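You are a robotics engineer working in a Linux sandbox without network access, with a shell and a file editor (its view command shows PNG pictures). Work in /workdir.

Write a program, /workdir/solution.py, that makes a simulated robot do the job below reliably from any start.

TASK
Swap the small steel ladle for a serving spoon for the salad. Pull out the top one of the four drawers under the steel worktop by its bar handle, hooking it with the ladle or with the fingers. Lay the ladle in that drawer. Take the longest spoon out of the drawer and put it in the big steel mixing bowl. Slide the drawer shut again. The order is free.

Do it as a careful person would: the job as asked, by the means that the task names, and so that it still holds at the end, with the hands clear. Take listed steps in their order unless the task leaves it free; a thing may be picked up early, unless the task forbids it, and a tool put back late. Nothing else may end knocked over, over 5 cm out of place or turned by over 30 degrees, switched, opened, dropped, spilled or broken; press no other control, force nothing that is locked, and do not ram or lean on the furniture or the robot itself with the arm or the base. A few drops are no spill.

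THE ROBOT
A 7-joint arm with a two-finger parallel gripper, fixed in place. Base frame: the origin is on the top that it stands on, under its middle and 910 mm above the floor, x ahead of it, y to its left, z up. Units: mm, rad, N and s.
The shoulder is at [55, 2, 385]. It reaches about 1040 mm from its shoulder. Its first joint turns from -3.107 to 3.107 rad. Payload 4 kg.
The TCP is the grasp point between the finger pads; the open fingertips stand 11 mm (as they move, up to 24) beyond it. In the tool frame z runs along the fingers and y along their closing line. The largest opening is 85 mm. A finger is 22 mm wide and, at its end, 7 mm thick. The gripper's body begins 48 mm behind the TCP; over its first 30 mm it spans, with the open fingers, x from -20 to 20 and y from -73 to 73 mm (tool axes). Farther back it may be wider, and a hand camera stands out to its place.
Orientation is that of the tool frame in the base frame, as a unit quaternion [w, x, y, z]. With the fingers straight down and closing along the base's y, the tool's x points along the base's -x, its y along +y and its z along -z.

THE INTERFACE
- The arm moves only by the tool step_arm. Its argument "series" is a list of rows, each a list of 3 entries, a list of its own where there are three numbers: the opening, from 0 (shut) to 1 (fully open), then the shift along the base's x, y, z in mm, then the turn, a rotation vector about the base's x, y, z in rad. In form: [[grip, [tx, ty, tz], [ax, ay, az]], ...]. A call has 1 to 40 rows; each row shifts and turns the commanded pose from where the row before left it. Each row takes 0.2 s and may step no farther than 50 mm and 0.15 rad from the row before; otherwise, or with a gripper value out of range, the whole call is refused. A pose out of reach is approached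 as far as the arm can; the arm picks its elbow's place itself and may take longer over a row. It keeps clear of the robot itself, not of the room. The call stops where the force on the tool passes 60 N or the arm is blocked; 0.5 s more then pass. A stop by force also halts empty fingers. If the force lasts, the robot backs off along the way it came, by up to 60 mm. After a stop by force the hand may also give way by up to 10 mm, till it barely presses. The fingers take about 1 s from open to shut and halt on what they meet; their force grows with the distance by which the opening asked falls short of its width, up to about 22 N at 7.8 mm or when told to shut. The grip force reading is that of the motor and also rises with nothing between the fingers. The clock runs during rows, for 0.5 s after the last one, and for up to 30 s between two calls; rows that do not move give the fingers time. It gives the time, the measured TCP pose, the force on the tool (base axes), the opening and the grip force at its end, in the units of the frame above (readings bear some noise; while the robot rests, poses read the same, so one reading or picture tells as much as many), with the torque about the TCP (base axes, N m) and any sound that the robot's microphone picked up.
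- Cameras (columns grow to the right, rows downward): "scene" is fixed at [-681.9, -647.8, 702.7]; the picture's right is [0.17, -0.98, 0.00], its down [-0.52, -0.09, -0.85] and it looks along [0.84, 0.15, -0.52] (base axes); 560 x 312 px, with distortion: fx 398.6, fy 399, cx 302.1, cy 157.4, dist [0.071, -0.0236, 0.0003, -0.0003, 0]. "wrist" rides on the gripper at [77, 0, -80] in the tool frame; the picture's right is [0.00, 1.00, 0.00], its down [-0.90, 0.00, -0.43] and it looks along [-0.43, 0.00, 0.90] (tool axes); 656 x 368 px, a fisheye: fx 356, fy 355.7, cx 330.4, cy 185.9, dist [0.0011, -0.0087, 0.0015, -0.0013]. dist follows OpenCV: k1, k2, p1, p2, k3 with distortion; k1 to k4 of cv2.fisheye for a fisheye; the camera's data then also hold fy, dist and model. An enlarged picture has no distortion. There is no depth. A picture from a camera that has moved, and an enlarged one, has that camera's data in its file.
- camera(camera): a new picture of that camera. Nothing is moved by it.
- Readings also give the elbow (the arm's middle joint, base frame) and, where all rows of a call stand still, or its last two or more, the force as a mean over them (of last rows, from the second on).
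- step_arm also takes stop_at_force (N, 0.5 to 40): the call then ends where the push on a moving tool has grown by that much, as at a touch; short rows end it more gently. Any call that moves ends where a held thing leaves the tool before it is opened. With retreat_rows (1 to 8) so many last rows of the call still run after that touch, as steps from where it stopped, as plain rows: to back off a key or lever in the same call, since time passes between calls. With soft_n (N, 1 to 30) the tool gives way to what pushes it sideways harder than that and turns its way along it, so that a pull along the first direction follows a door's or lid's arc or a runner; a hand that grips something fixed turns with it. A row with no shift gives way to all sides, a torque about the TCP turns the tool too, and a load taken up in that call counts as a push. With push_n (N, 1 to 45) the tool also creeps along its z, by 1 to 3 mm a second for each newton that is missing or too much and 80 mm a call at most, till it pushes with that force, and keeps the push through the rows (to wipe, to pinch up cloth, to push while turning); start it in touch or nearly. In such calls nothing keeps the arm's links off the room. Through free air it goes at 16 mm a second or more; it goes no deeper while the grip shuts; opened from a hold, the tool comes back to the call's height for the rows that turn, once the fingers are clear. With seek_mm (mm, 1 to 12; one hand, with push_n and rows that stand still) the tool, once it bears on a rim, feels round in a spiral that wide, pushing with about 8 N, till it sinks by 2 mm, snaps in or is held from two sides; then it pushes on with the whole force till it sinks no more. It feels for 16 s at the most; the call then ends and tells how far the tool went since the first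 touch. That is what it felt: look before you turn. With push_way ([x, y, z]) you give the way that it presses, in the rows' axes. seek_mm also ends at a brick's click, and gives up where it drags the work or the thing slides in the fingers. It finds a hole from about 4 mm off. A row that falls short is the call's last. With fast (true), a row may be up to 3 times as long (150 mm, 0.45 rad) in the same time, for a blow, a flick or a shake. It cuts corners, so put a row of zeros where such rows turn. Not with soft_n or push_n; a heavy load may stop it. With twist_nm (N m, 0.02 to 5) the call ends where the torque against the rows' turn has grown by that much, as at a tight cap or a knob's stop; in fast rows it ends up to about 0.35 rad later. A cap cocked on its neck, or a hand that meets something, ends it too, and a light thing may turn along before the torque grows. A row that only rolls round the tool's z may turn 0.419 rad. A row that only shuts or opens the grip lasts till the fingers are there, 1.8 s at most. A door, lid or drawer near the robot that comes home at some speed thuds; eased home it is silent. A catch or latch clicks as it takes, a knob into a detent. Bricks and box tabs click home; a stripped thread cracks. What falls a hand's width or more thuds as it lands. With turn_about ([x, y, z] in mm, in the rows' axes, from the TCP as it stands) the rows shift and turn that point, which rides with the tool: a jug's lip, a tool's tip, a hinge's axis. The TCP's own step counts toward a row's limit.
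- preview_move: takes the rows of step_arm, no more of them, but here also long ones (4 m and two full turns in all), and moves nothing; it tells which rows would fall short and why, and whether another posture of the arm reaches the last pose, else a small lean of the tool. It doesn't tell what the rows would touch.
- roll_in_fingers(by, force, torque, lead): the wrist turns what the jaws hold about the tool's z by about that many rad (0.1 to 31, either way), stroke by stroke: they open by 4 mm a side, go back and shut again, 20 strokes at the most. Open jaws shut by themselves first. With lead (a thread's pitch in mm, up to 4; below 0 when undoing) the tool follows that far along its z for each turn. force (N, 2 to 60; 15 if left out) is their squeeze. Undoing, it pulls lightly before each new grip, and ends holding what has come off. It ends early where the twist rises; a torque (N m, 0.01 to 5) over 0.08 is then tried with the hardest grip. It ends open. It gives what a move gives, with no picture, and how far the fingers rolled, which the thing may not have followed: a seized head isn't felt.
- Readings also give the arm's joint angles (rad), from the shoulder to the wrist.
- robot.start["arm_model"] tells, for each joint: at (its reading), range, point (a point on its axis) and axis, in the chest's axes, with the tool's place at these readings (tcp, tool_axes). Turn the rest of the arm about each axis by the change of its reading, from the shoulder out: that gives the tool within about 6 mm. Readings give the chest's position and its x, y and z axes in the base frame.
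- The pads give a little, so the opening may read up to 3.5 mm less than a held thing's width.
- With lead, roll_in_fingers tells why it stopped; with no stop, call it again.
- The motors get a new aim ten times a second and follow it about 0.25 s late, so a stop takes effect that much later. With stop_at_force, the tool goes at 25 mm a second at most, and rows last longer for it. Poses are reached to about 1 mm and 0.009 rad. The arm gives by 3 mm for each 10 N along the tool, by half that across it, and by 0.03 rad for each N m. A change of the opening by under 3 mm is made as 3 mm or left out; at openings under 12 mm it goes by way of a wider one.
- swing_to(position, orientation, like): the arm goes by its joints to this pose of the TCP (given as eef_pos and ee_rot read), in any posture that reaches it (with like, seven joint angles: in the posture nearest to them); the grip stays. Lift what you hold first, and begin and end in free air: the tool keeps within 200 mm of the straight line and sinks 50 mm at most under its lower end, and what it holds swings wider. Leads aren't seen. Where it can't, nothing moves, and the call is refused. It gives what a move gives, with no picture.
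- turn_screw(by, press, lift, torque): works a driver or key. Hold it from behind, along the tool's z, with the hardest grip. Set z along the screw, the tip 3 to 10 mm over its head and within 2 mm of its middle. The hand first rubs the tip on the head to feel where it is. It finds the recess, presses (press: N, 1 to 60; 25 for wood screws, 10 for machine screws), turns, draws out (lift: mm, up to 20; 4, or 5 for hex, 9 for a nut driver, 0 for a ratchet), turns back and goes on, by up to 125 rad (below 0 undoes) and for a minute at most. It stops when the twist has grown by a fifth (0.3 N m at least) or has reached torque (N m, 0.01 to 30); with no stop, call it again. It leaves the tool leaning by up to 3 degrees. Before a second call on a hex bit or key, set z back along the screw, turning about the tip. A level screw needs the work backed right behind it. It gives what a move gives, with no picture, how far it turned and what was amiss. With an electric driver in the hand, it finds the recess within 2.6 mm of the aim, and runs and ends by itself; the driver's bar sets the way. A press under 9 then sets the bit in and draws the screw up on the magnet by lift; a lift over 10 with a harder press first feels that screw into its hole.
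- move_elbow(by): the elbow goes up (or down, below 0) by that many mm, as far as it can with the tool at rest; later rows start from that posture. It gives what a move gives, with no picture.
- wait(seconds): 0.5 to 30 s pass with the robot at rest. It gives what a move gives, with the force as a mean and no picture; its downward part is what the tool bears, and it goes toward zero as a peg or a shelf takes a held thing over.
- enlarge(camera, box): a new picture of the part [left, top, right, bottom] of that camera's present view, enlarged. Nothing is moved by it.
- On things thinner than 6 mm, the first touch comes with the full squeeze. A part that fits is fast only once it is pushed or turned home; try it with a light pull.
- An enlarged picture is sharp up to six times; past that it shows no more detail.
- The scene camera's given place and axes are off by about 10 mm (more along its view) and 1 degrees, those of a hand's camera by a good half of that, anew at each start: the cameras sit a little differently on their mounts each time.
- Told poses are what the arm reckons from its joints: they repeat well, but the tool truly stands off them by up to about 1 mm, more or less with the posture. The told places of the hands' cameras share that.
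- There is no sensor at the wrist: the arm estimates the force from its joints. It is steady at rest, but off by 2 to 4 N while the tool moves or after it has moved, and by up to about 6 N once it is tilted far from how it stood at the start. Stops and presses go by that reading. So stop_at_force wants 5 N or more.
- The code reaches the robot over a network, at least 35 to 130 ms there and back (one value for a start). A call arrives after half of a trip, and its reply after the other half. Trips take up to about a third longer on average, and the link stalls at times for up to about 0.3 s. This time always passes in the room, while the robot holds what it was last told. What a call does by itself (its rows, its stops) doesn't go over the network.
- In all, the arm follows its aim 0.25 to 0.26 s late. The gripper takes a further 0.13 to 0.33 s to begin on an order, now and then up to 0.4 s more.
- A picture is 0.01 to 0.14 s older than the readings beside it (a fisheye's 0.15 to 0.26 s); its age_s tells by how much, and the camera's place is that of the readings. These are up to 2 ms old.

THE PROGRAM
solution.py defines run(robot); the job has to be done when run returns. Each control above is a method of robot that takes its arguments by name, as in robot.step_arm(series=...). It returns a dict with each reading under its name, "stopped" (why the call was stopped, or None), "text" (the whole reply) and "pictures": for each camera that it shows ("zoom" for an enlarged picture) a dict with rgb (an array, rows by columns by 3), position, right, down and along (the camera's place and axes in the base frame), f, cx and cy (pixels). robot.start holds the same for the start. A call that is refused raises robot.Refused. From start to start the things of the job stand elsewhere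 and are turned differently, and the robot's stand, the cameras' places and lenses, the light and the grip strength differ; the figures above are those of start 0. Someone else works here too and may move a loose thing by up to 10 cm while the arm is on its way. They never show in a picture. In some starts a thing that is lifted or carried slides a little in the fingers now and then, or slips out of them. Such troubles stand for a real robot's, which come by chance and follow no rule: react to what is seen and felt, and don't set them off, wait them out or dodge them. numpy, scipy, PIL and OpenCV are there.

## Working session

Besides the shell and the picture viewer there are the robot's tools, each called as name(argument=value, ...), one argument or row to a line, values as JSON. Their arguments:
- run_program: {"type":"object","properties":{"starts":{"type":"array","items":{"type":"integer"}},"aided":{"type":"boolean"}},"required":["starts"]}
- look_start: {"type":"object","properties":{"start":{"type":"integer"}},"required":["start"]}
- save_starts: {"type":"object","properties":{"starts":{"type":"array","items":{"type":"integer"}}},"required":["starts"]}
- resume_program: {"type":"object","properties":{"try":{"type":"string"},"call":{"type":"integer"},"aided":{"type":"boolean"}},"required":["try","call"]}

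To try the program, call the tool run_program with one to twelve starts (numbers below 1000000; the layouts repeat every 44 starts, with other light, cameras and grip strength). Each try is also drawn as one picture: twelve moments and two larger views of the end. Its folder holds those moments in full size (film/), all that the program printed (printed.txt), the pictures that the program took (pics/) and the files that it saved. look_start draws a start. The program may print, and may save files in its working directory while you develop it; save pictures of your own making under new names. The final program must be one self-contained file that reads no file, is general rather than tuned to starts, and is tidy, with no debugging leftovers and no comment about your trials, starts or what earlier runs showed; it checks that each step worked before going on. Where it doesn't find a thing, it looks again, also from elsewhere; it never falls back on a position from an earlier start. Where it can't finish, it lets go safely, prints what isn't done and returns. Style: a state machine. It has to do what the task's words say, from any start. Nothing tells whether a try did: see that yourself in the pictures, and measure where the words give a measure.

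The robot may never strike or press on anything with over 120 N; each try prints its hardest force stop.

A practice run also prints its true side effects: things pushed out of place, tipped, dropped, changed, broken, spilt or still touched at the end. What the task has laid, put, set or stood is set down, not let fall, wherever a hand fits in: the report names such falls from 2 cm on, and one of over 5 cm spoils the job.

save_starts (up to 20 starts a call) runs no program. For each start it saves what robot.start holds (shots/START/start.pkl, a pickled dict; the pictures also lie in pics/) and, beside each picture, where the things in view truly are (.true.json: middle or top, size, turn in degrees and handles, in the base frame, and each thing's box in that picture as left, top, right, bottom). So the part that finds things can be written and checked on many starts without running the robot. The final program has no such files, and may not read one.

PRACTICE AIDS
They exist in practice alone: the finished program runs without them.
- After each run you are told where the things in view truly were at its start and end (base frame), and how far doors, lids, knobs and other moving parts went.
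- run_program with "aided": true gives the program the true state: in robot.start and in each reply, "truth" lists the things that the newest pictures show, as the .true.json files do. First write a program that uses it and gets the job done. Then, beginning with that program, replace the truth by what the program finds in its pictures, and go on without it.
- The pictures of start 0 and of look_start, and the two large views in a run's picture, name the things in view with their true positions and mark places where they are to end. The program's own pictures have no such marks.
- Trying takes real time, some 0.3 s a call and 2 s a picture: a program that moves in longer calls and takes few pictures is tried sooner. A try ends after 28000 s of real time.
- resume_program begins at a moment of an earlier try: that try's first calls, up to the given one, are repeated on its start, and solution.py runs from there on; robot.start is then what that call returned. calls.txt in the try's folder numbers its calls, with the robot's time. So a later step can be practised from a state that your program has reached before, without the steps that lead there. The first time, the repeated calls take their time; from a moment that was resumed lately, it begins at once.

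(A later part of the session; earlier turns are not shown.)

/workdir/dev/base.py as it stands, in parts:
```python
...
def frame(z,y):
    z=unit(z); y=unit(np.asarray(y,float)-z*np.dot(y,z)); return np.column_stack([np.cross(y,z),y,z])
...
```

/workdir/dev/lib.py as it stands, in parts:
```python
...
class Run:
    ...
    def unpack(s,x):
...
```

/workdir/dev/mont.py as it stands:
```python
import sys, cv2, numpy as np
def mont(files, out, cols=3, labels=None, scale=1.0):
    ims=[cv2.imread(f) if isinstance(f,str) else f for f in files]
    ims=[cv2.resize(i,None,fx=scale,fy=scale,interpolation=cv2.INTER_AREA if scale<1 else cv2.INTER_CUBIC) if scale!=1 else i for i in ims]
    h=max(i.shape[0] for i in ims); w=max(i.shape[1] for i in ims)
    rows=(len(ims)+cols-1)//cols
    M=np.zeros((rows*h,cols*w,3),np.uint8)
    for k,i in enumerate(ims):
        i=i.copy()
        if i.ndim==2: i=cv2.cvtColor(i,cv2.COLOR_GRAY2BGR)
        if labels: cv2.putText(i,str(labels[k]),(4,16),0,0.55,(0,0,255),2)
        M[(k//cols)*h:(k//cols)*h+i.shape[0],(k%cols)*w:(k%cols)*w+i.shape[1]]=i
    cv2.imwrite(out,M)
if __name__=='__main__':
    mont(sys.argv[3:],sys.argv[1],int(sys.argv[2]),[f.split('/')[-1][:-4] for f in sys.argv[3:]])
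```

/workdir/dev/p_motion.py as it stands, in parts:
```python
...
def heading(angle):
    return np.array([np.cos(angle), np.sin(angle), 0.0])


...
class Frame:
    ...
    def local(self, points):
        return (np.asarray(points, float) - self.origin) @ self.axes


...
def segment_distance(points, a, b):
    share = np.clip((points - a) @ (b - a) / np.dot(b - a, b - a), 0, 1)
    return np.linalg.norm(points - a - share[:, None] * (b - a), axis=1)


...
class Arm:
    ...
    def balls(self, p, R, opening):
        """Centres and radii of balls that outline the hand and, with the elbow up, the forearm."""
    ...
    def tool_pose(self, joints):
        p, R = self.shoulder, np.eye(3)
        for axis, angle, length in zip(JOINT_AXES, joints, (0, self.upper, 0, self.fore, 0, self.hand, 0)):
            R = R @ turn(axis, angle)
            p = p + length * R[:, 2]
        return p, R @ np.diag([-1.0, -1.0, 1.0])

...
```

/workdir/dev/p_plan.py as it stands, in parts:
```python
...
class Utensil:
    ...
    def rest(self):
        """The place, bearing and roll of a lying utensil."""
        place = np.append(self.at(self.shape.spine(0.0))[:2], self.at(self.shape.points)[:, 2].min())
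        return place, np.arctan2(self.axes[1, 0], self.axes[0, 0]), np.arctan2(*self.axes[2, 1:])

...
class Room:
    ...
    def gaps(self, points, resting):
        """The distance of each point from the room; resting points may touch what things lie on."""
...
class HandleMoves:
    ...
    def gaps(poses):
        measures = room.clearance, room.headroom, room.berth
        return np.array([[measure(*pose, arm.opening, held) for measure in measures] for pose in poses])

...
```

```bash
cd /workdir; sed -n 1,60p dev/lib.py; grep -n "" runs/056_start644/spy.txt | sed -n 1,5p | cut -c1-250; ls runs/056_start644 runs/056_start644/film
```

```text
import sys,json,glob,pickle,time,os
for f in('p_motion','p_plan','p_see','truth'): exec(compile(open(f'/workdir/dev/{f}.py').read(),f,'exec'))
sys.path.insert(0,'/workdir/dev')
from vis import load
from mont import mont
def draw(pic,P,im=None,col=(0,255,0),k=1):
    if im is None: im=cv2.resize(pic.data['rgb'][...,::-1],None,fx=k,fy=k,interpolation=cv2.INTER_CUBIC)
    for u,v in zip(*pic.project(P)):
        if abs(u)<5e3 and abs(v)<5e3: cv2.circle(im,(int(round((u+.5)*k-.5)),int(round((v+.5)*k-.5))),1 if k>1 else 0,col,-1)
    return im
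def field_image(pic,blur=0):
    f=pic.fields[blur]; h=(np.arctan2(f[...,1],f[...,0])%(2*np.pi))/2/np.pi*180
    return cv2.cvtColor(np.dstack([h,np.full_like(h,200),np.clip(np.linalg.norm(f[...,:2],axis=2),0,1)*255]).astype(np.uint8),cv2.COLOR_HSV2BGR)
def true_frame(T):
    d=T['top drawer']; a=np.array(d['axis']); a=heading(np.round(np.arctan2(a[1],a[0])/np.radians(5))*np.radians(5)); return Frame(np.array(d['handles'][0])-a*d['now'],-a)
class Rb: pass
def layout(i):
    r=Rb(); r.start=pickle.load(open(f'/workdir/shots/{i}/start.pkl','rb')); arm=Arm(r); T={}
    for c in('scene','wrist'):
        for t in json.load(open(f'/workdir/shots/{i}/pics/000_{c}.true.json'))['things']: T[t['name']]=t
    room=Room(arm); room.frame=true_frame(T)
    room.bowl=Bowl(T['steel mixing bowl']['centre'])
    l=T['sauce ladle']; room.ladle=true_thing(LADLE,l)
    return arm,room
class Run:
    def __init__(s,r):
        s.dir=sorted(glob.glob(f'/workdir/runs/*{r}'))[-1]; s.name=os.path.basename(s.dir); s.start=int(s.name.split('start')[1])
        d=pickle.load(open(s.dir+'/finds.pkl','rb')); s.finds,s.pics=d['finds'],d['pics']
        s.files=sorted(glob.glob(s.dir+'/pics/*.png'))[2:]; s.mount=s.finds[0]['mount']
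        s.arm,s.room=layout(s.start%44); s.F=s.room.frame
    def data(s,i):
        d={k:v for k,v in load(s.files[i]).items() if v is not None}; d['index']=i; return d
    def pic(s,i): return Picture(s.data(i),s.mount,s.pics[i]['opening'])
    def unpack(s,x):
        k=x[0]
        if k=='pic': return s.pic(x[1])
        if k=='list': return [s.unpack(y) for y in x[1]]
        if k=='room':
            r=Room(s.arm); vars(r).update({a:s.unpack(b) for a,b in x[1].items()})
            if isinstance(r.bowl,np.ndarray): r.bowl=Bowl(r.bowl)
            return r
        if k=='bowl': return Bowl(x[1],x[2])
        if k=='frame': return Frame(x[1],x[2])
        if k=='shape': return dict(ladle=LADLE,spoon=SPOON)[x[1]]
        if k=='thing': return Utensil(dict(ladle=LADLE,spoon=SPOON)[x[1]],x[2],x[3])
        return x[1]
    def args(s,e): return [s.unpack(x) for x in e['args']]
    def show(s,ids,cols=4,scale=.6,out='/workdir/dev/m.png'):
        mont([s.files[i] for i in ids],out,cols,labels=[f"{s.start}:{i} {s.pics[i]['state']}" for i in ids],scale=scale)
    def where(s,t):
        a=heading(np.radians(t['yaw']))@s.F.axes
        return (s.F.local(t['centre']).round().astype(int).tolist(),int(np.degrees(np.arctan2(a[1],a[0]))),t['tilt'],t['foot_top_z'])
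def crop(p,th,lab,size=150,k=2.6):
    u,v=p.project(th.at(th.shape.points)); c=int((u.min()+u.max())/2),int((v.min()+v.max())/2); h=int(max(np.ptp(u),np.ptp(v))/2*1.25); k=470/(2*h)
    o=utensil_model(th.shape,4,*np.round(unit(p.eye-th.origin)@th.axes,1))
    im=draw(p,th.at(o.points),k=k); im=cv2.copyMakeBorder(im,500,500,500,500,0); x,y=int(c[0]*k)+500,int(c[1]*k)+500
    im=im[y-235:y+235,x-235:x+235].copy(); cv2.putText(im,lab,(5,20),0,.6,(0,0,255),2); return im
def floor_pic(R,e):
    A=R.args(e); m=FloorMap(*A); room=A[1]; d=m.distances
    xs,ys=np.meshgrid(np.arange(-254,254,1.1),np.arange(18,-400,-1.1)); P=room.frame.origin+np.dstack([xs,ys,xs*0+FLOOR+4])@room.frame.axes.T
1:1 survey swing_to {'position': [227.95, 342.77, 429.88], 'orientation': [-0.08, 0.84, 0.52, 0.13], 'like': [1.12, -0.04, 0.0, 1.87, -0.0, 0.99, 0.0]} -> t3.8 [228.0, 342.7, 429.9] F[0.3, 0.9, 0.5] o85.2 q[1.08, -0.04, -0.03, 1.88, -0.01, 0.99, 0.02
2:2 survey wait {'seconds': 0.5} -> t4.9 [227.9, 342.5, 430.0] F[0.4, 0.4, 0.6] o85.2 q[1.08, -0.04, -0.03, 1.88, -0.01, 0.99, 0.02] ['mean force: [0.34, 0.36, 0.53]']
3:3 survey camera {'camera': 'wrist'} pic 0
4:4 survey swing_to {'position': [5.09, 377.68, 429.88], 'orientation': [-0.12, 0.65, 0.75, 0.1], 'like': [1.72, -0.04, 0.0, 1.87, -0.0, 0.99, -0.0]} -> t7.3 [4.7, 377.3, 429.7] F[0.3, -0.8, 0.7] o85.2 q[1.6, -0.04, -0.11, 1.87, 0.0, 0.99, 0.0] []
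5:5 survey wait {'seconds': 0.5} -> t8.3 [5.1, 377.3, 429.8] F[0.3, -0.7, 0.7] o85.2 q[1.6, -0.04, -0.11, 1.87, -0.0, 0.99, 0.0] ['mean force: [0.27, -0.73, 0.71]']
runs/056_start644:
calls.txt
film
film.png
finds.pkl
pics
printed.txt
solution.py
spy.txt

runs/056_start644/film:
00_0s.png
01_23s.png
02_53s.png
03_76s.png
04_94s.png
05_120s.png
06_146s.png
07_188s.png
08_222s.png
09_265s.png
10_331s.png
11_392s.png
```

resume_program(
  try="056_start644",
  call=172,
  aided=true,
)

```text
start 644: the program ran to its end; ended at 324 s after 1 calls; force stops 0; side effects: sauce ladle is still touched; picture: runs/059_start644/film.png
truly, at the start (base frame, mm): top drawer middle [-77.0, 600.0, -131.0], slid to 0.0 (shut 0.0, open 475.0); sauce ladle middle [24.0, 898.0, 30.0], turned -16.0 degrees; steel mixing bowl middle [51.0, 571.0, 63.0], turned -89.0 degrees; toaster oven temperature dial middle [-273.0, 471.0, 192.0], turned to 0.0 degrees (shut 0.0, open 270.0); toaster oven timer dial middle [-273.0, 471.0, 94.0], turned to 0.0 degrees (shut 0.0, open 270.0); toaster oven door middle [-287.0, 251.0, 143.0], turned to -0.0 degrees (shut 0.0, open 88.0); tongs middle [-251.0, 550.0, 15.0], turned -179.0 degrees; toaster oven middle [-447.0, 290.0, 130.0], turned 90.0 degrees
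truly, at the end (base frame, mm): top drawer middle [377.0, 600.0, -131.0], slid to 454.1 (shut 0.0, open 475.0); sauce ladle middle [213.0, 506.0, -116.0], turned 99.0 degrees; top drawer inside top [311.0, 600.0, -150.0], turned 90.0 degrees; steel mixing bowl middle [46.0, 568.0, 63.0], turned -85.0 degrees; fork middle [393.0, 506.0, -139.0], turned -180.0 degrees; fork middle [401.0, 442.0, -139.0], turned 178.0 degrees; soup spoon middle [401.0, 570.0, -140.0], turned -178.0 degrees; soup spoon middle [393.0, 634.0, -140.0], turned 178.0 degrees; honey dipper middle [393.0, 762.0, -138.0], turned -178.0 degrees; second drawer middle [-77.0, 600.0, -275.0], slid to 0.0 (shut 0.0, open 475.0)
truly, parts that move: top drawer slides from 0 (shut) to 475 (open) mm: 0 at the start, 0 to 454.1 on the way, 454.1 at the end; toaster oven temperature dial turns from 0 (shut) to 270 (open) degrees: 0 at the start, 0 to 0 on the way, 0 at the end; toaster oven timer dial turns from 0 (shut) to 270 (open) degrees: 0 at the start, 0 to 0 on the way, 0 at the end; toaster oven door turns from 0 (shut) to 88 (open) degrees: -0 at the start, -0 to -0 on the way, -0 at the end; second drawer slides from 0 (shut) to 475 (open) mm: 0 at the start, 0 to 0 on the way, 0 at the end
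{'name': 'steel mixing bowl', 'centre': [46.0, 568.0, 63.0], 'size': [260.0, 256.0, 125.0], 'yaw': -85.0, 'tilt': 0, 'foot_top_z': [0.0, 125.0]}
[234.2, 458.3, -116.2] [1.101, 1.518, 0.033, 0.958, -0.246, 1.112, -2.443]
```

```bash
cd /workdir; grep -E "^(169|170|171|172|173|174) " runs/056_start644/spy.txt | cut -c1-420; cat > /tmp/c644.py <<'E'
import sys; sys.path.insert(0,'/workdir/dev')
exec(open('/workdir/dev/lib.py').read())
R=Run('056_start644'); arm,room=R.arm,R.room; room.pulled=454
print(room.frame.local(room.bowl.top), room.bowl.top)
for q in ([1.103, 0.86, 0.028, 1.075, -0.199, 1.639, -2.555],[1.101, 1.518, 0.033, 0.958, -0.246, 1.112, -2.443]):
    p,Rr=arm.tool_pose(q); print(p.round(), Rr.round(2))
for z in range(130,-120,-10):
    pp=np.array([234,458,z*1.0]); c,r=arm.balls(pp,Rr,10); g=room.gaps(c,r<5.5)-r; i=g.argmin()
    x,y,zz=(c-room.bowl.foot).T; sec=np.column_stack([np.hypot(x,y),zz]); gb=np.min([segment_distance(sec,a,b)-3 for a,b in zip(BOWL_PROFILE,BOWL_PROFILE[1:])],axis=0)-r; j=gb.argmin()
    print(z,round(g[i],1),((c[i]-pp)@Rr).round(),r[i],'| bowl',round(gb[j],1),((c[j]-pp)@Rr).round(),r[j], 'rim in tool', None)
    ring=room.bowl.top+130*np.array([heading(a) for a in np.linspace(0,6.28,200)]); L=(ring-pp)@Rr; k=np.hypot(L[:,0]-30,L[:,1]).argmin(); print('      rim nearest',L[k].round())
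E
timeout 100 python /tmp/c644.py
```

```text
169 lay_ladle swing_to {'position': [215.69, 582.28, 237.9], 'orientation': [0.06, 0.97, -0.2, -0.09], 'like': [1.23, 0.96, 0.02, 0.89, -0.18, 1.45, -1.59]} -> t312.7 [216.0, 582.3, 238.1] F[-1.2, -0.4, -1.3] o3.6 q[1.24, 0.96, 0.04, 0.88, -0.19, 1.46, -1.58] []
170 lay_ladle swing_to {'position': [233.6, 457.38, 270.0], 'orientation': [0.23, 0.71, -0.67, -0.03], 'like': [1.09, 0.86, 0.0, 1.07, -0.18, 1.64, -2.57]} -> t316.2 [233.3, 457.2, 270.5] F[-0.5, 1.0, -1.2] o3.6 q[1.1, 0.86, 0.02, 1.08, -0.2, 1.64, -2.56] []
171 lay_ladle step_arm {'n': 6, 'd': [0.0, 0.0, -140.0], 'g': 0.0} -> t318.0 [234.3, 457.5, 130.1] F[-0.1, 0.9, -2.6] o4.0 q[1.1, 1.04, 0.03, 1.18, -0.22, 1.36, -2.5] ['mean force: [0.04, 0.57, -2.71]']
172 lay_ladle step_arm {'n': 11, 'd': [-1.0, -0.0, -214.0], 'g': 0.0} -> t320.7 [233.1, 457.0, -84.2] F[-2.1, -0.1, -2.0] o3.6 q[1.1, 1.44, 0.03, 1.02, -0.23, 1.12, -2.45] ['mean force: [-1.59, -0.19, -2.42]']
173 lay_ladle step_arm {'stop_at_force': 8.0, 'n': 9, 'd': [0.0, 0.0, -34.0], 'g': 0.0} -> t323.1 [234.0, 458.1, -117.7] F[-1.5, 2.3, -0.9] o3.6 q[1.1, 1.52, 0.03, 0.95, -0.24, 1.11, -2.45] ['mean force: [-1.94, 1.84, -1.16]']
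174 lay_ladle step_arm {'n': 1, 'd': [0, 0, 0], 'g': 0.42} -> t324.4 [234.1, 458.2, -118.3] F[-2.4, 0.9, -0.8] o36.0 q[1.1, 1.52, 0.03, 0.95, -0.24, 1.11, -2.45] ['mean force: [-2.22, 1.79, -0.8]']
[-29. 117. 125.] [ 51. 571. 125.]
[235. 456. 271.] [[ 0.11 -0.93 -0.35]
 [-0.96 -0.01 -0.28]
 [ 0.26  0.37 -0.89]]
[ 236.  457. -117.] [[ 0.11 -0.93 -0.35]
 [-0.96 -0.01 -0.28]
 [ 0.26  0.37 -0.89]]
130 63.8 [ -6.  30. -27.] 7.0 | bowl 63.8 [ -6.  30. -27.] 7.0 rim in tool None
      rim nearest [-39.  75.  26.]
120 58.9 [ -6.  30. -27.] 7.0 | bowl 58.9 [ -6.  30. -27.] 7.0 rim in tool None
      rim nearest [-39.  77.  15.]
110 55.2 [ -6.  30. -27.] 7.0 | bowl 55.2 [ -6.  30. -27.] 7.0 rim in tool None
      rim nearest [-36.  80.   6.]
100 52.9 [ -6.  30. -27.] 7.0 | bowl 52.9 [ -6.  30. -27.] 7.0 rim in tool None
      rim nearest [-37.  82.  -5.]
90 51.3 [ -4.  44. -49.] 7.0 | bowl 51.3 [ -4.  44. -49.] 7.0 rim in tool None
      rim nearest [-34.  85. -13.]
80 48.0 [ -4.  44. -49.] 7.0 | bowl 48.0 [ -4.  44. -49.] 7.0 rim in tool None
      rim nearest [-34.  87. -24.]
70 44.7 [ -4.  57. -67.] 7.0 | bowl 44.7 [ -4.  57. -67.] 7.0 rim in tool None
      rim nearest [-32.  91. -33.]
60 40.8 [ -4.  57. -67.] 7.0 | bowl 40.8 [ -4.  57. -67.] 7.0 rim in tool None
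      rim nearest [-32.  92. -44.]
50 38.7 [ -4.  57. -67.] 7.0 | bowl 38.7 [ -4.  57. -67.] 7.0 rim in tool None
      rim nearest [-33.  94. -54.]
40 38.6 [ -4.  57. -67.] 7.0 | bowl 38.6 [ -4.  57. -67.] 7.0 rim in tool None
      rim nearest [-30.  98. -63.]
30 40.5 [ -4.  57. -67.] 7.0 | bowl 40.5 [ -4.  57. -67.] 7.0 rim in tool None
      rim nearest [-31.  99. -74.]
20 44.3 [ -4.  57. -67.] 7.0 | bowl 44.3 [ -4.  57. -67.] 7.0 rim in tool None
      rim nearest [-28. 103. -83.]
10 49.4 [ -4.  57. -67.] 7.0 | bowl 49.4 [ -4.  57. -67.] 7.0 rim in tool None
      rim nearest [-29. 105. -94.]
0 53.1 [ -4.  57. -67.] 7.0 | bowl 53.1 [ -4.  57. -67.] 7.0 rim in tool None
      rim nearest [ -26.  109. -102.]
-10 55.2 [ -4.  57. -67.] 7.0 | bowl 55.2 [ -4.  57. -67.] 7.0 rim in tool None
      rim nearest [ -27.  111. -113.]
-20 57.6 [ -4.  57. -67.] 7.0 | bowl 57.6 [ -4.  57. -67.] 7.0 rim in tool None
      rim nearest [ -25.  114. -122.]
-30 58.2 [ -6.  30. -27.] 7.0 | bowl 61.1 [ -4.  57. -67.] 7.0 rim in tool None
      rim nearest [ -25.  117. -133.]
-40 56.4 [ -4.  44. -49.] 7.0 | bowl 64.8 [ -4.  57. -67.] 7.0 rim in tool None
      rim nearest [ -23.  120. -141.]
-50 54.2 [ -4.  44. -49.] 7.0 | bowl 68.6 [ -4.  57. -67.] 7.0 rim in tool None
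      rim nearest [ -24.  123. -152.]
-60 51.0 [ -4.  57. -67.] 7.0 | bowl 72.3 [ -4.  57. -67.] 7.0 rim in tool None
      rim nearest [ -21.  126. -161.]
-70 48.4 [ -4.  57. -67.] 7.0 | bowl 76.1 [ -4.  57. -67.] 7.0 rim in tool None
      rim nearest [ -22.  129. -171.]
-80 47.6 [ -4.  57. -67.] 7.0 | bowl 80.7 [ -4.  57. -67.] 7.0 rim in tool None
      rim nearest [ -19.  132. -180.]
-90 47.6 [ -4.  57. -67.] 7.0 | bowl 86.1 [ -4.  57. -67.] 7.0 rim in tool None
      rim nearest [ -17.  136. -189.]
-100 47.6 [ -4.  57. -67.] 7.0 | bowl 89.1 [  -0.   -0. -210.] 46.0 rim in tool None
      rim nearest [ -18.  138. -200.]
-110 44.6 [ -6. -30. -27.] 7.0 | bowl 92.1 [  -0.   -0. -210.] 46.0 rim in tool None
      rim nearest [ -15.  142. -209.]
```

View /workdir/runs/059_start644/film.png

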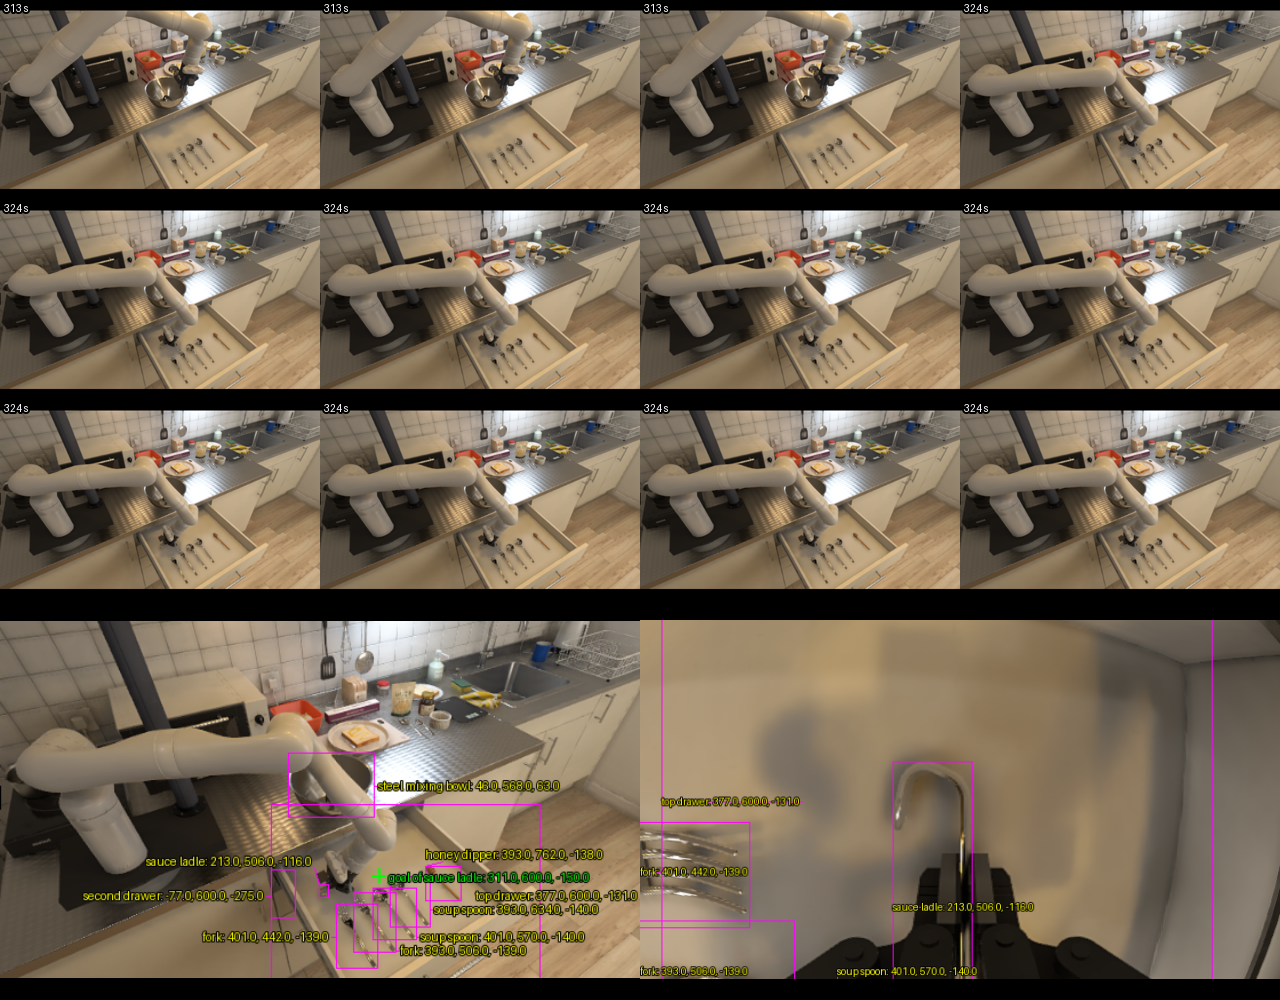

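```bash
cd /workdir; cat dev/p_see.py | sed -n '/^class FloorMap/,$p'; grep -n "" runs/056_start644/printed.txt | head -20; cat dev/wrap.py | head -80
```

```text
class FloorMap:
    """How far each place of the open drawer's floor is from anything that lies there, or from what is not seen."""
    CELL = 2.0

    def __init__(self, pictures, room):
        self.corner = np.array([-HALF_WIDTH, FRONT_WALL - room.pulled])
        xs, ys = np.arange(self.corner[0], HALF_WIDTH, self.CELL), np.arange(self.corner[1], EDGE, self.CELL)
        cells = np.stack([*np.meshgrid(xs, ys, indexing="ij"), np.full((len(xs), len(ys)), FLOOR + 6)], axis=-1)
        points = room.frame.origin + cells @ room.frame.axes.T
        seen, taken = np.zeros((2, len(xs), len(ys)), bool)
        for picture in (unhidden(picture, room, FLOOR) for picture in pictures):
            seen |= picture.sample(picture.fields[0][..., 2], *picture.project(points)) > 0.9
            taken |= picture.busy(points)
        self.distances = ndimage.distance_transform_edt(np.pad(seen & ~taken, 1))[1:-1, 1:-1] * self.CELL

    def gap(self, places):
        cells = np.moveaxis((places - self.corner) / self.CELL, -1, 0)
        return ndimage.map_coordinates(self.distances, cells, order=0)
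1:? find_things fit_edge 2 7 
2:? take_ladle handle_shows 24 1 0.32
3:TAKE_LADLE: the ladle does not lie between the fingers as planned
4:Done.

# ---- dev wrapper
import json as _json, pickle as _pickle, time as _time, sys as _sys
class W: T={}; npic=0; job=None; finds=[]; pics=[]; state=''; log=None; fake=False
def _truth_frame():
    d=W.T['top drawer']; a=np.array(d['axis']); a=heading(np.round(np.arctan2(a[1],a[0])/np.radians(5))*np.radians(5)); return Frame(np.array(d['handles'][0])-a*d['now'],-a)
def _lying(shape,z):
    t=W.T.get({'spoon':'serving spoon','ladle':'sauce ladle'}[shape.name])
    th=t and true_thing(shape,t)
    return th if th and abs(th.rest()[0][2]-z)<5 else None
class TrueMap:
    def __init__(s,pictures,room):
        s.x0,s.y0=-260,-460; g=np.zeros((250,260),np.uint8); F=room.frame
        cv2.rectangle(g,(3,int((74-room.pulled-s.y0)/2)),(257,int((18-s.y0)/2)),1,-1)
        for t in W.T.values():
            if 'size' in t and 'centre' in t and -160<t['centre'][2]<-100:
                a=heading(np.radians(t['yaw'])); b=np.cross(UP,a); c=np.array(t['centre'])
                P=F.local([c+a*i*t['size'][0]/2+b*j*t['size'][1]/2 for i,j in((1,1),(1,-1),(-1,-1),(-1,1))])[:,:2]
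                cv2.fillPoly(g,[np.round((P-[s.x0,s.y0])/2).astype(np.int32)],0)
        s.d=cv2.distanceTransform(g,cv2.DIST_L2,5)*2
    def gap(s,P):
        i=np.clip(np.round((P-[s.x0,s.y0])/2).astype(int),0,[259,249]); return s.d[i[...,1],i[...,0]]
def _edge(pictures):
    F=_truth_frame(); return Frame(F.at(F.local([0,0,0])[0],0,0),F.y)
def _inbowl(pictures,room):
    t=W.T.get('serving spoon')
    if t is None or t['centre'][2]<20 or np.hypot(*(np.array(t['centre'])-room.bowl.top)[:2])>125: return None
    way=heading(np.radians(t['yaw'])); lean=np.radians(t['tilt']); A=axes_from(UP*np.cos(lean)+way*np.sin(lean),way)
    return Utensil(SPOON,np.array(t['centre'])-10*A[:,2],A)
def _q(t): return t,float(t is not None)
TRUE=dict(find_edge=_edge,
  find_drawers=lambda picture,frame: frame.local(_truth_frame().at(0,0,-113))[0],
  fit_edge=lambda pictures,frame: _truth_frame(),
  find_pull=lambda pictures,frame: W.job.room.pulled if W.fake else W.T['top drawer']['now'],
  find_bowl=lambda pictures,room,near=False: Bowl(W.T['steel mixing bowl']['centre']),
  find_lying=lambda shape,pictures,room,z,expected=None: _q(expected if W.fake and expected else _lying(shape,z)),
  find_in_bowl=lambda pictures,room: room.spoon_in_bowl if W.fake else _inbowl(pictures,room),
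  bowl_shows=lambda picture,room: bool(np.linalg.norm(np.array(W.T['steel mixing bowl']['centre'][:2])-(room.bowl.top+room.bowl.foot)[:2]/2)<10),
  handle_shows=lambda picture,thing: True if W.fake else bool(_differ(true_thing(thing.shape,W.T[{'spoon':'serving spoon','ladle':'sauce ladle'}[thing.shape.name]]),thing)<15),
  FloorMap=TrueMap)
def _differ(a,b):
    if a is None or b is None: return 0. if a is b else 999.
    if isinstance(a,tuple): return _differ(a[0] if a[1]>(LIKELY if b[0] else SURE) else None,b[0])
    if isinstance(a,Frame): return max(abs(np.dot(a.at(x,0,0)-b.origin,b.y)) for x in(-700,0,700))
    if isinstance(a,Utensil): return float(np.linalg.norm(np.subtract(a.ends(),b.ends()),axis=1).max())
    if hasattr(a,'gap'): return 0.
    if isinstance(a,Bowl): return float(np.linalg.norm((a.top+a.foot-b.top-b.foot)[:2])/2)
    if isinstance(b,bool): return float(bool(a)!=b)
    return float(np.linalg.norm(np.subtract(a,b)))
def _pack(x):
    if isinstance(x,Picture): return ('pic',x.data['index'])
    if isinstance(x,(list,tuple)): return ('list',[_pack(y) for y in x])
    if isinstance(x,Room): return ('room',{k:_pack(v) for k,v in vars(x).items() if k!='arm'})
    if isinstance(x,Frame): return ('frame',x.origin,x.y)
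    if isinstance(x,Bowl): return ('bowl',x.foot,Rotation.from_matrix(x.axes).as_rotvec()[:2])
    if isinstance(x,Shape): return ('shape',x.name)
    if isinstance(x,Utensil): return ('thing',x.shape.name,x.origin,x.axes)
    if hasattr(x,'gap'): return ('val',None)
    return ('val',x)
LIMIT=dict(find_edge=12,find_drawers=6,fit_edge=5,find_pull=6,find_bowl=6,find_lying=10,find_in_bowl=30,FloorMap=1,bowl_shows=.5,handle_shows=.5)
def _wrap(name):
    real=globals().get(name)
    def f(*a,**k):
        e=dict(name=name,state=W.state,args=[_pack(x) for x in a],kw=k,mount=None if W.fake else W.job.mount.copy())
        got=true=None; t0=_time.time()
        if MODE!='truth': got=real(*a,**k); e['got']=_pack(got)
        e['time']=_time.time()-t0; e['notes']=list(NOTES); NOTES.clear()
        if W.T:
            true=TRUE[name](*a,**k); e['true']=_pack(true); e['T']=dict(W.T)
        W.finds.append(e)
        if MODE=='truth': return true
        if W.T:
            d=_differ(got,true)
            if d>LIMIT[name]:
                print('?',W.state,name,len(W.finds)-1,'none' if got is None else round(d),np.round(e['notes'][-1],2) if e['notes'] else '')
        return got
    globals()[name]=f
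for _n in TRUE: _wrap(_n)
class Spy:
    def __init__(s,robot):
```

```bash
cd /workdir; cat > /tmp/c644.py <<'E'
import sys; sys.path.insert(0,'/workdir/dev')
exec(open('/workdir/dev/lib.py').read())
R=Run('056_start644'); arm,room=R.arm,R.room; room.pulled=454
for i,e in enumerate(R.finds):
    if e['state'] in('take_ladle','lay_ladle'): 
        g=R.unpack(e['got']) if e['name']!='FloorMap' else None
        if isinstance(g,list) and isinstance(g[0],Utensil): print(i,e['name'],e['state'],[np.round(x,2) for x in g[0].rest()],round(g[1],2))
        else: print(i,e['name'],g)
E
timeout 100 python /tmp/c644.py;  grep -E "^(15[3-9]|16[0-8]) " runs/056_start644/spy.txt | cut -c1-260
```

```text
22 FloorMap None
23 find_lying take_ladle [array([ 25.73, 896.36,   0.  ]), np.float64(-0.27), np.float64(-0.01)] 0.67
24 handle_shows False
25 FloorMap None
26 find_lying take_ladle [array([ 24.15, 896.58,  -0.  ]), np.float64(-0.28), np.float64(0.05)] 0.66
27 find_lying lay_ladle [array([ 229.  ,  509.09, -150.  ]), np.float64(1.67), np.float64(-0.86)] 0.76
153 take_ladle step_arm {'n': 1, 'd': [0, 0, 0], 'g': 0.42} -> t279.3 [80.3, 816.1, 243.2] F[-0.2, -1.0, -0.9] o35.5 q[1.39, 1.2, -0.03, 0.45, -0.4, 1.16, 1.1] ['mean force: [-0.03, -1.92, -2.38]']
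154 take_ladle swing_to {'position': [33.34, 836.27, 176.43], 'orientation': [-0.17, 0.23, 0.93, 0.23], 'like': [1.51, 1.17, -0.02, 0.76, -0.35, 0.71, 1.34]} -> t281.5 [32.7, 836.8, 177.0] F[-0.7, -1.6, -0.4] o36.0 q[1.51, 1.18, -0.03, 0.75, -0.32, 0.71, 1.32]
155 take_ladle swing_to {'position': [-13.19, 823.64, 130.39], 'orientation': [-0.09, 0.09, 0.94, 0.32], 'like': [1.63, 1.14, 0.0, 1.08, -0.29, 0.26, 1.58]} -> t283.6 [-13.3, 823.9, 130.9] F[0.4, -0.7, 0.2] o35.5 q[1.62, 1.14, -0.03, 1.07, -0.2, 0.26, 1.51] []
156 take_ladle step_arm {'n': 1, 'd': [0, 0, 0], 'g': 0.42} -> t284.3 [-13.1, 824.0, 130.8] F[0.4, -0.6, 0.2] o35.5 q[1.62, 1.14, -0.03, 1.07, -0.2, 0.26, 1.51] ['mean force: [0.4, -0.66, 0.2]']
157 take_ladle step_arm {'n': 5, 'd': [-8.0, 43.0, -55.0], 'g': 0.42} -> t285.9 [-21.4, 866.0, 74.8] F[-0.8, -1.6, 1.0] o35.5 q[1.64, 1.34, -0.0, 0.79, -0.19, 0.35, 1.48] ['mean force: [-0.63, -1.48, 0.73]']
158 take_ladle step_arm {'stop_at_force': 8.0, 'n': 14, 'd': [-6.0, 35.0, -42.0], 'g': 0.42} -> t289.2 [-27.2, 901.4, 33.5] F[-0.7, -0.9, 0.2] o35.5 q[1.65, 1.55, 0.04, 0.4, -0.18, 0.52, 1.42] ['mean force: [-0.44, -0.83, 0.07]']
159 take_ladle step_arm {'n': 1, 'd': [0, 0, 0], 'g': 0.32} -> t290.4 [-27.1, 901.4, 33.5] F[-0.7, -0.9, 0.2] o26.8 q[1.65, 1.55, 0.04, 0.4, -0.18, 0.52, 1.42] ['mean force: [-0.69, -0.88, 0.18]']
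160 take_ladle step_arm {'stop_at_force': 8.0, 'n': 3, 'd': [-0.0, 1.0, -3.0], 'g': 0.32} -> t291.5 [-27.6, 902.6, 31.0] F[-1.3, -0.6, 0.2] o26.8 q[1.65, 1.57, 0.04, 0.38, -0.18, 0.52, 1.42] ['mean force: [-1.12, -0.62, 0.28]']
161 take_ladle step_arm {'n': 1, 'd': [0, 0, 0], 'g': 0.24} -> t292.6 [-27.6, 902.6, 30.9] F[-1.1, -0.7, 0.2] o19.6 q[1.65, 1.57, 0.04, 0.38, -0.18, 0.52, 1.42] ['mean force: [-1.15, -0.64, 0.17]']
162 take_ladle step_arm {'stop_at_force': 8.0, 'n': 3, 'd': [0.0, 1.0, -2.0], 'g': 0.24} -> t293.8 [-27.0, 904.3, 29.4] F[0.8, -0.9, 2.3] o19.6 q[1.65, 1.58, 0.04, 0.35, -0.18, 0.54, 1.41] ['mean force: [0.6, -0.97, 2.3]']
163 take_ladle step_arm {'n': 1, 'd': [0, 0, 0], 'g': 0.0} -> t295.1 [-26.9, 904.3, 29.3] F[-0.1, -0.4, 1.2] o3.6 q[1.65, 1.58, 0.03, 0.35, -0.18, 0.54, 1.43] ['mean force: [0.07, -0.75, 1.6]']
164 take_ladle step_arm {'n': 7, 'd': [-1.0, -0.0, 35.0], 'g': 0.0} -> t297.1 [-27.7, 904.3, 64.3] F[-0.9, -1.9, -0.4] o3.6 q[1.65, 1.5, 0.04, 0.43, -0.17, 0.54, 1.41] ['mean force: [-0.93, -2.17, -0.14]']
165 take_ladle step_arm {'n': 5, 'd': [0.0, -0.0, 46.0], 'g': 0.0} -> t298.6 [-27.7, 904.2, 110.1] F[0.5, -2.4, -1.8] o3.6 q[1.65, 1.42, 0.03, 0.47, -0.16, 0.58, 1.4] ['mean force: [-0.05, -2.05, -0.84]']
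166 lay_ladle step_arm {'n': 6, 'd': [0.0, 0.0, 160.0], 'g': 0.0} -> t301.2 [-27.9, 903.8, 270.5] F[-0.4, -2.9, -1.0] o3.6 q[1.66, 1.25, 0.09, 0.35, -0.18, 0.87, 1.36] ['mean force: [-0.81, -2.56, -0.27]']
167 lay_ladle swing_to {'position': [86.42, 817.86, 238.8], 'orientation': [-0.15, 0.6, 0.77, 0.14], 'like': [1.52, 1.15, 0.07, 0.53, -0.18, 1.06, 0.38]} -> t305.6 [86.3, 817.9, 238.9] F[-0.1, -1.2, -1.3] o3.6 q[1.52, 1.15, 0.08, 0.53, -0.19, 1.06, 0.38] []
168 lay_ladle swing_to {'position': [167.65, 706.47, 227.37], 'orientation': [-0.09, 0.93, 0.34, -0.02], 'like': [1.38, 1.06, 0.04, 0.71, -0.18, 1.26, -0.6]} -> t309.1 [167.6, 706.0, 226.0] F[-0.5, -0.3, -2.3] o3.6 q[1.37, 1.06, 0.04, 0.71, -0.18, 1.25, -0.61]
```

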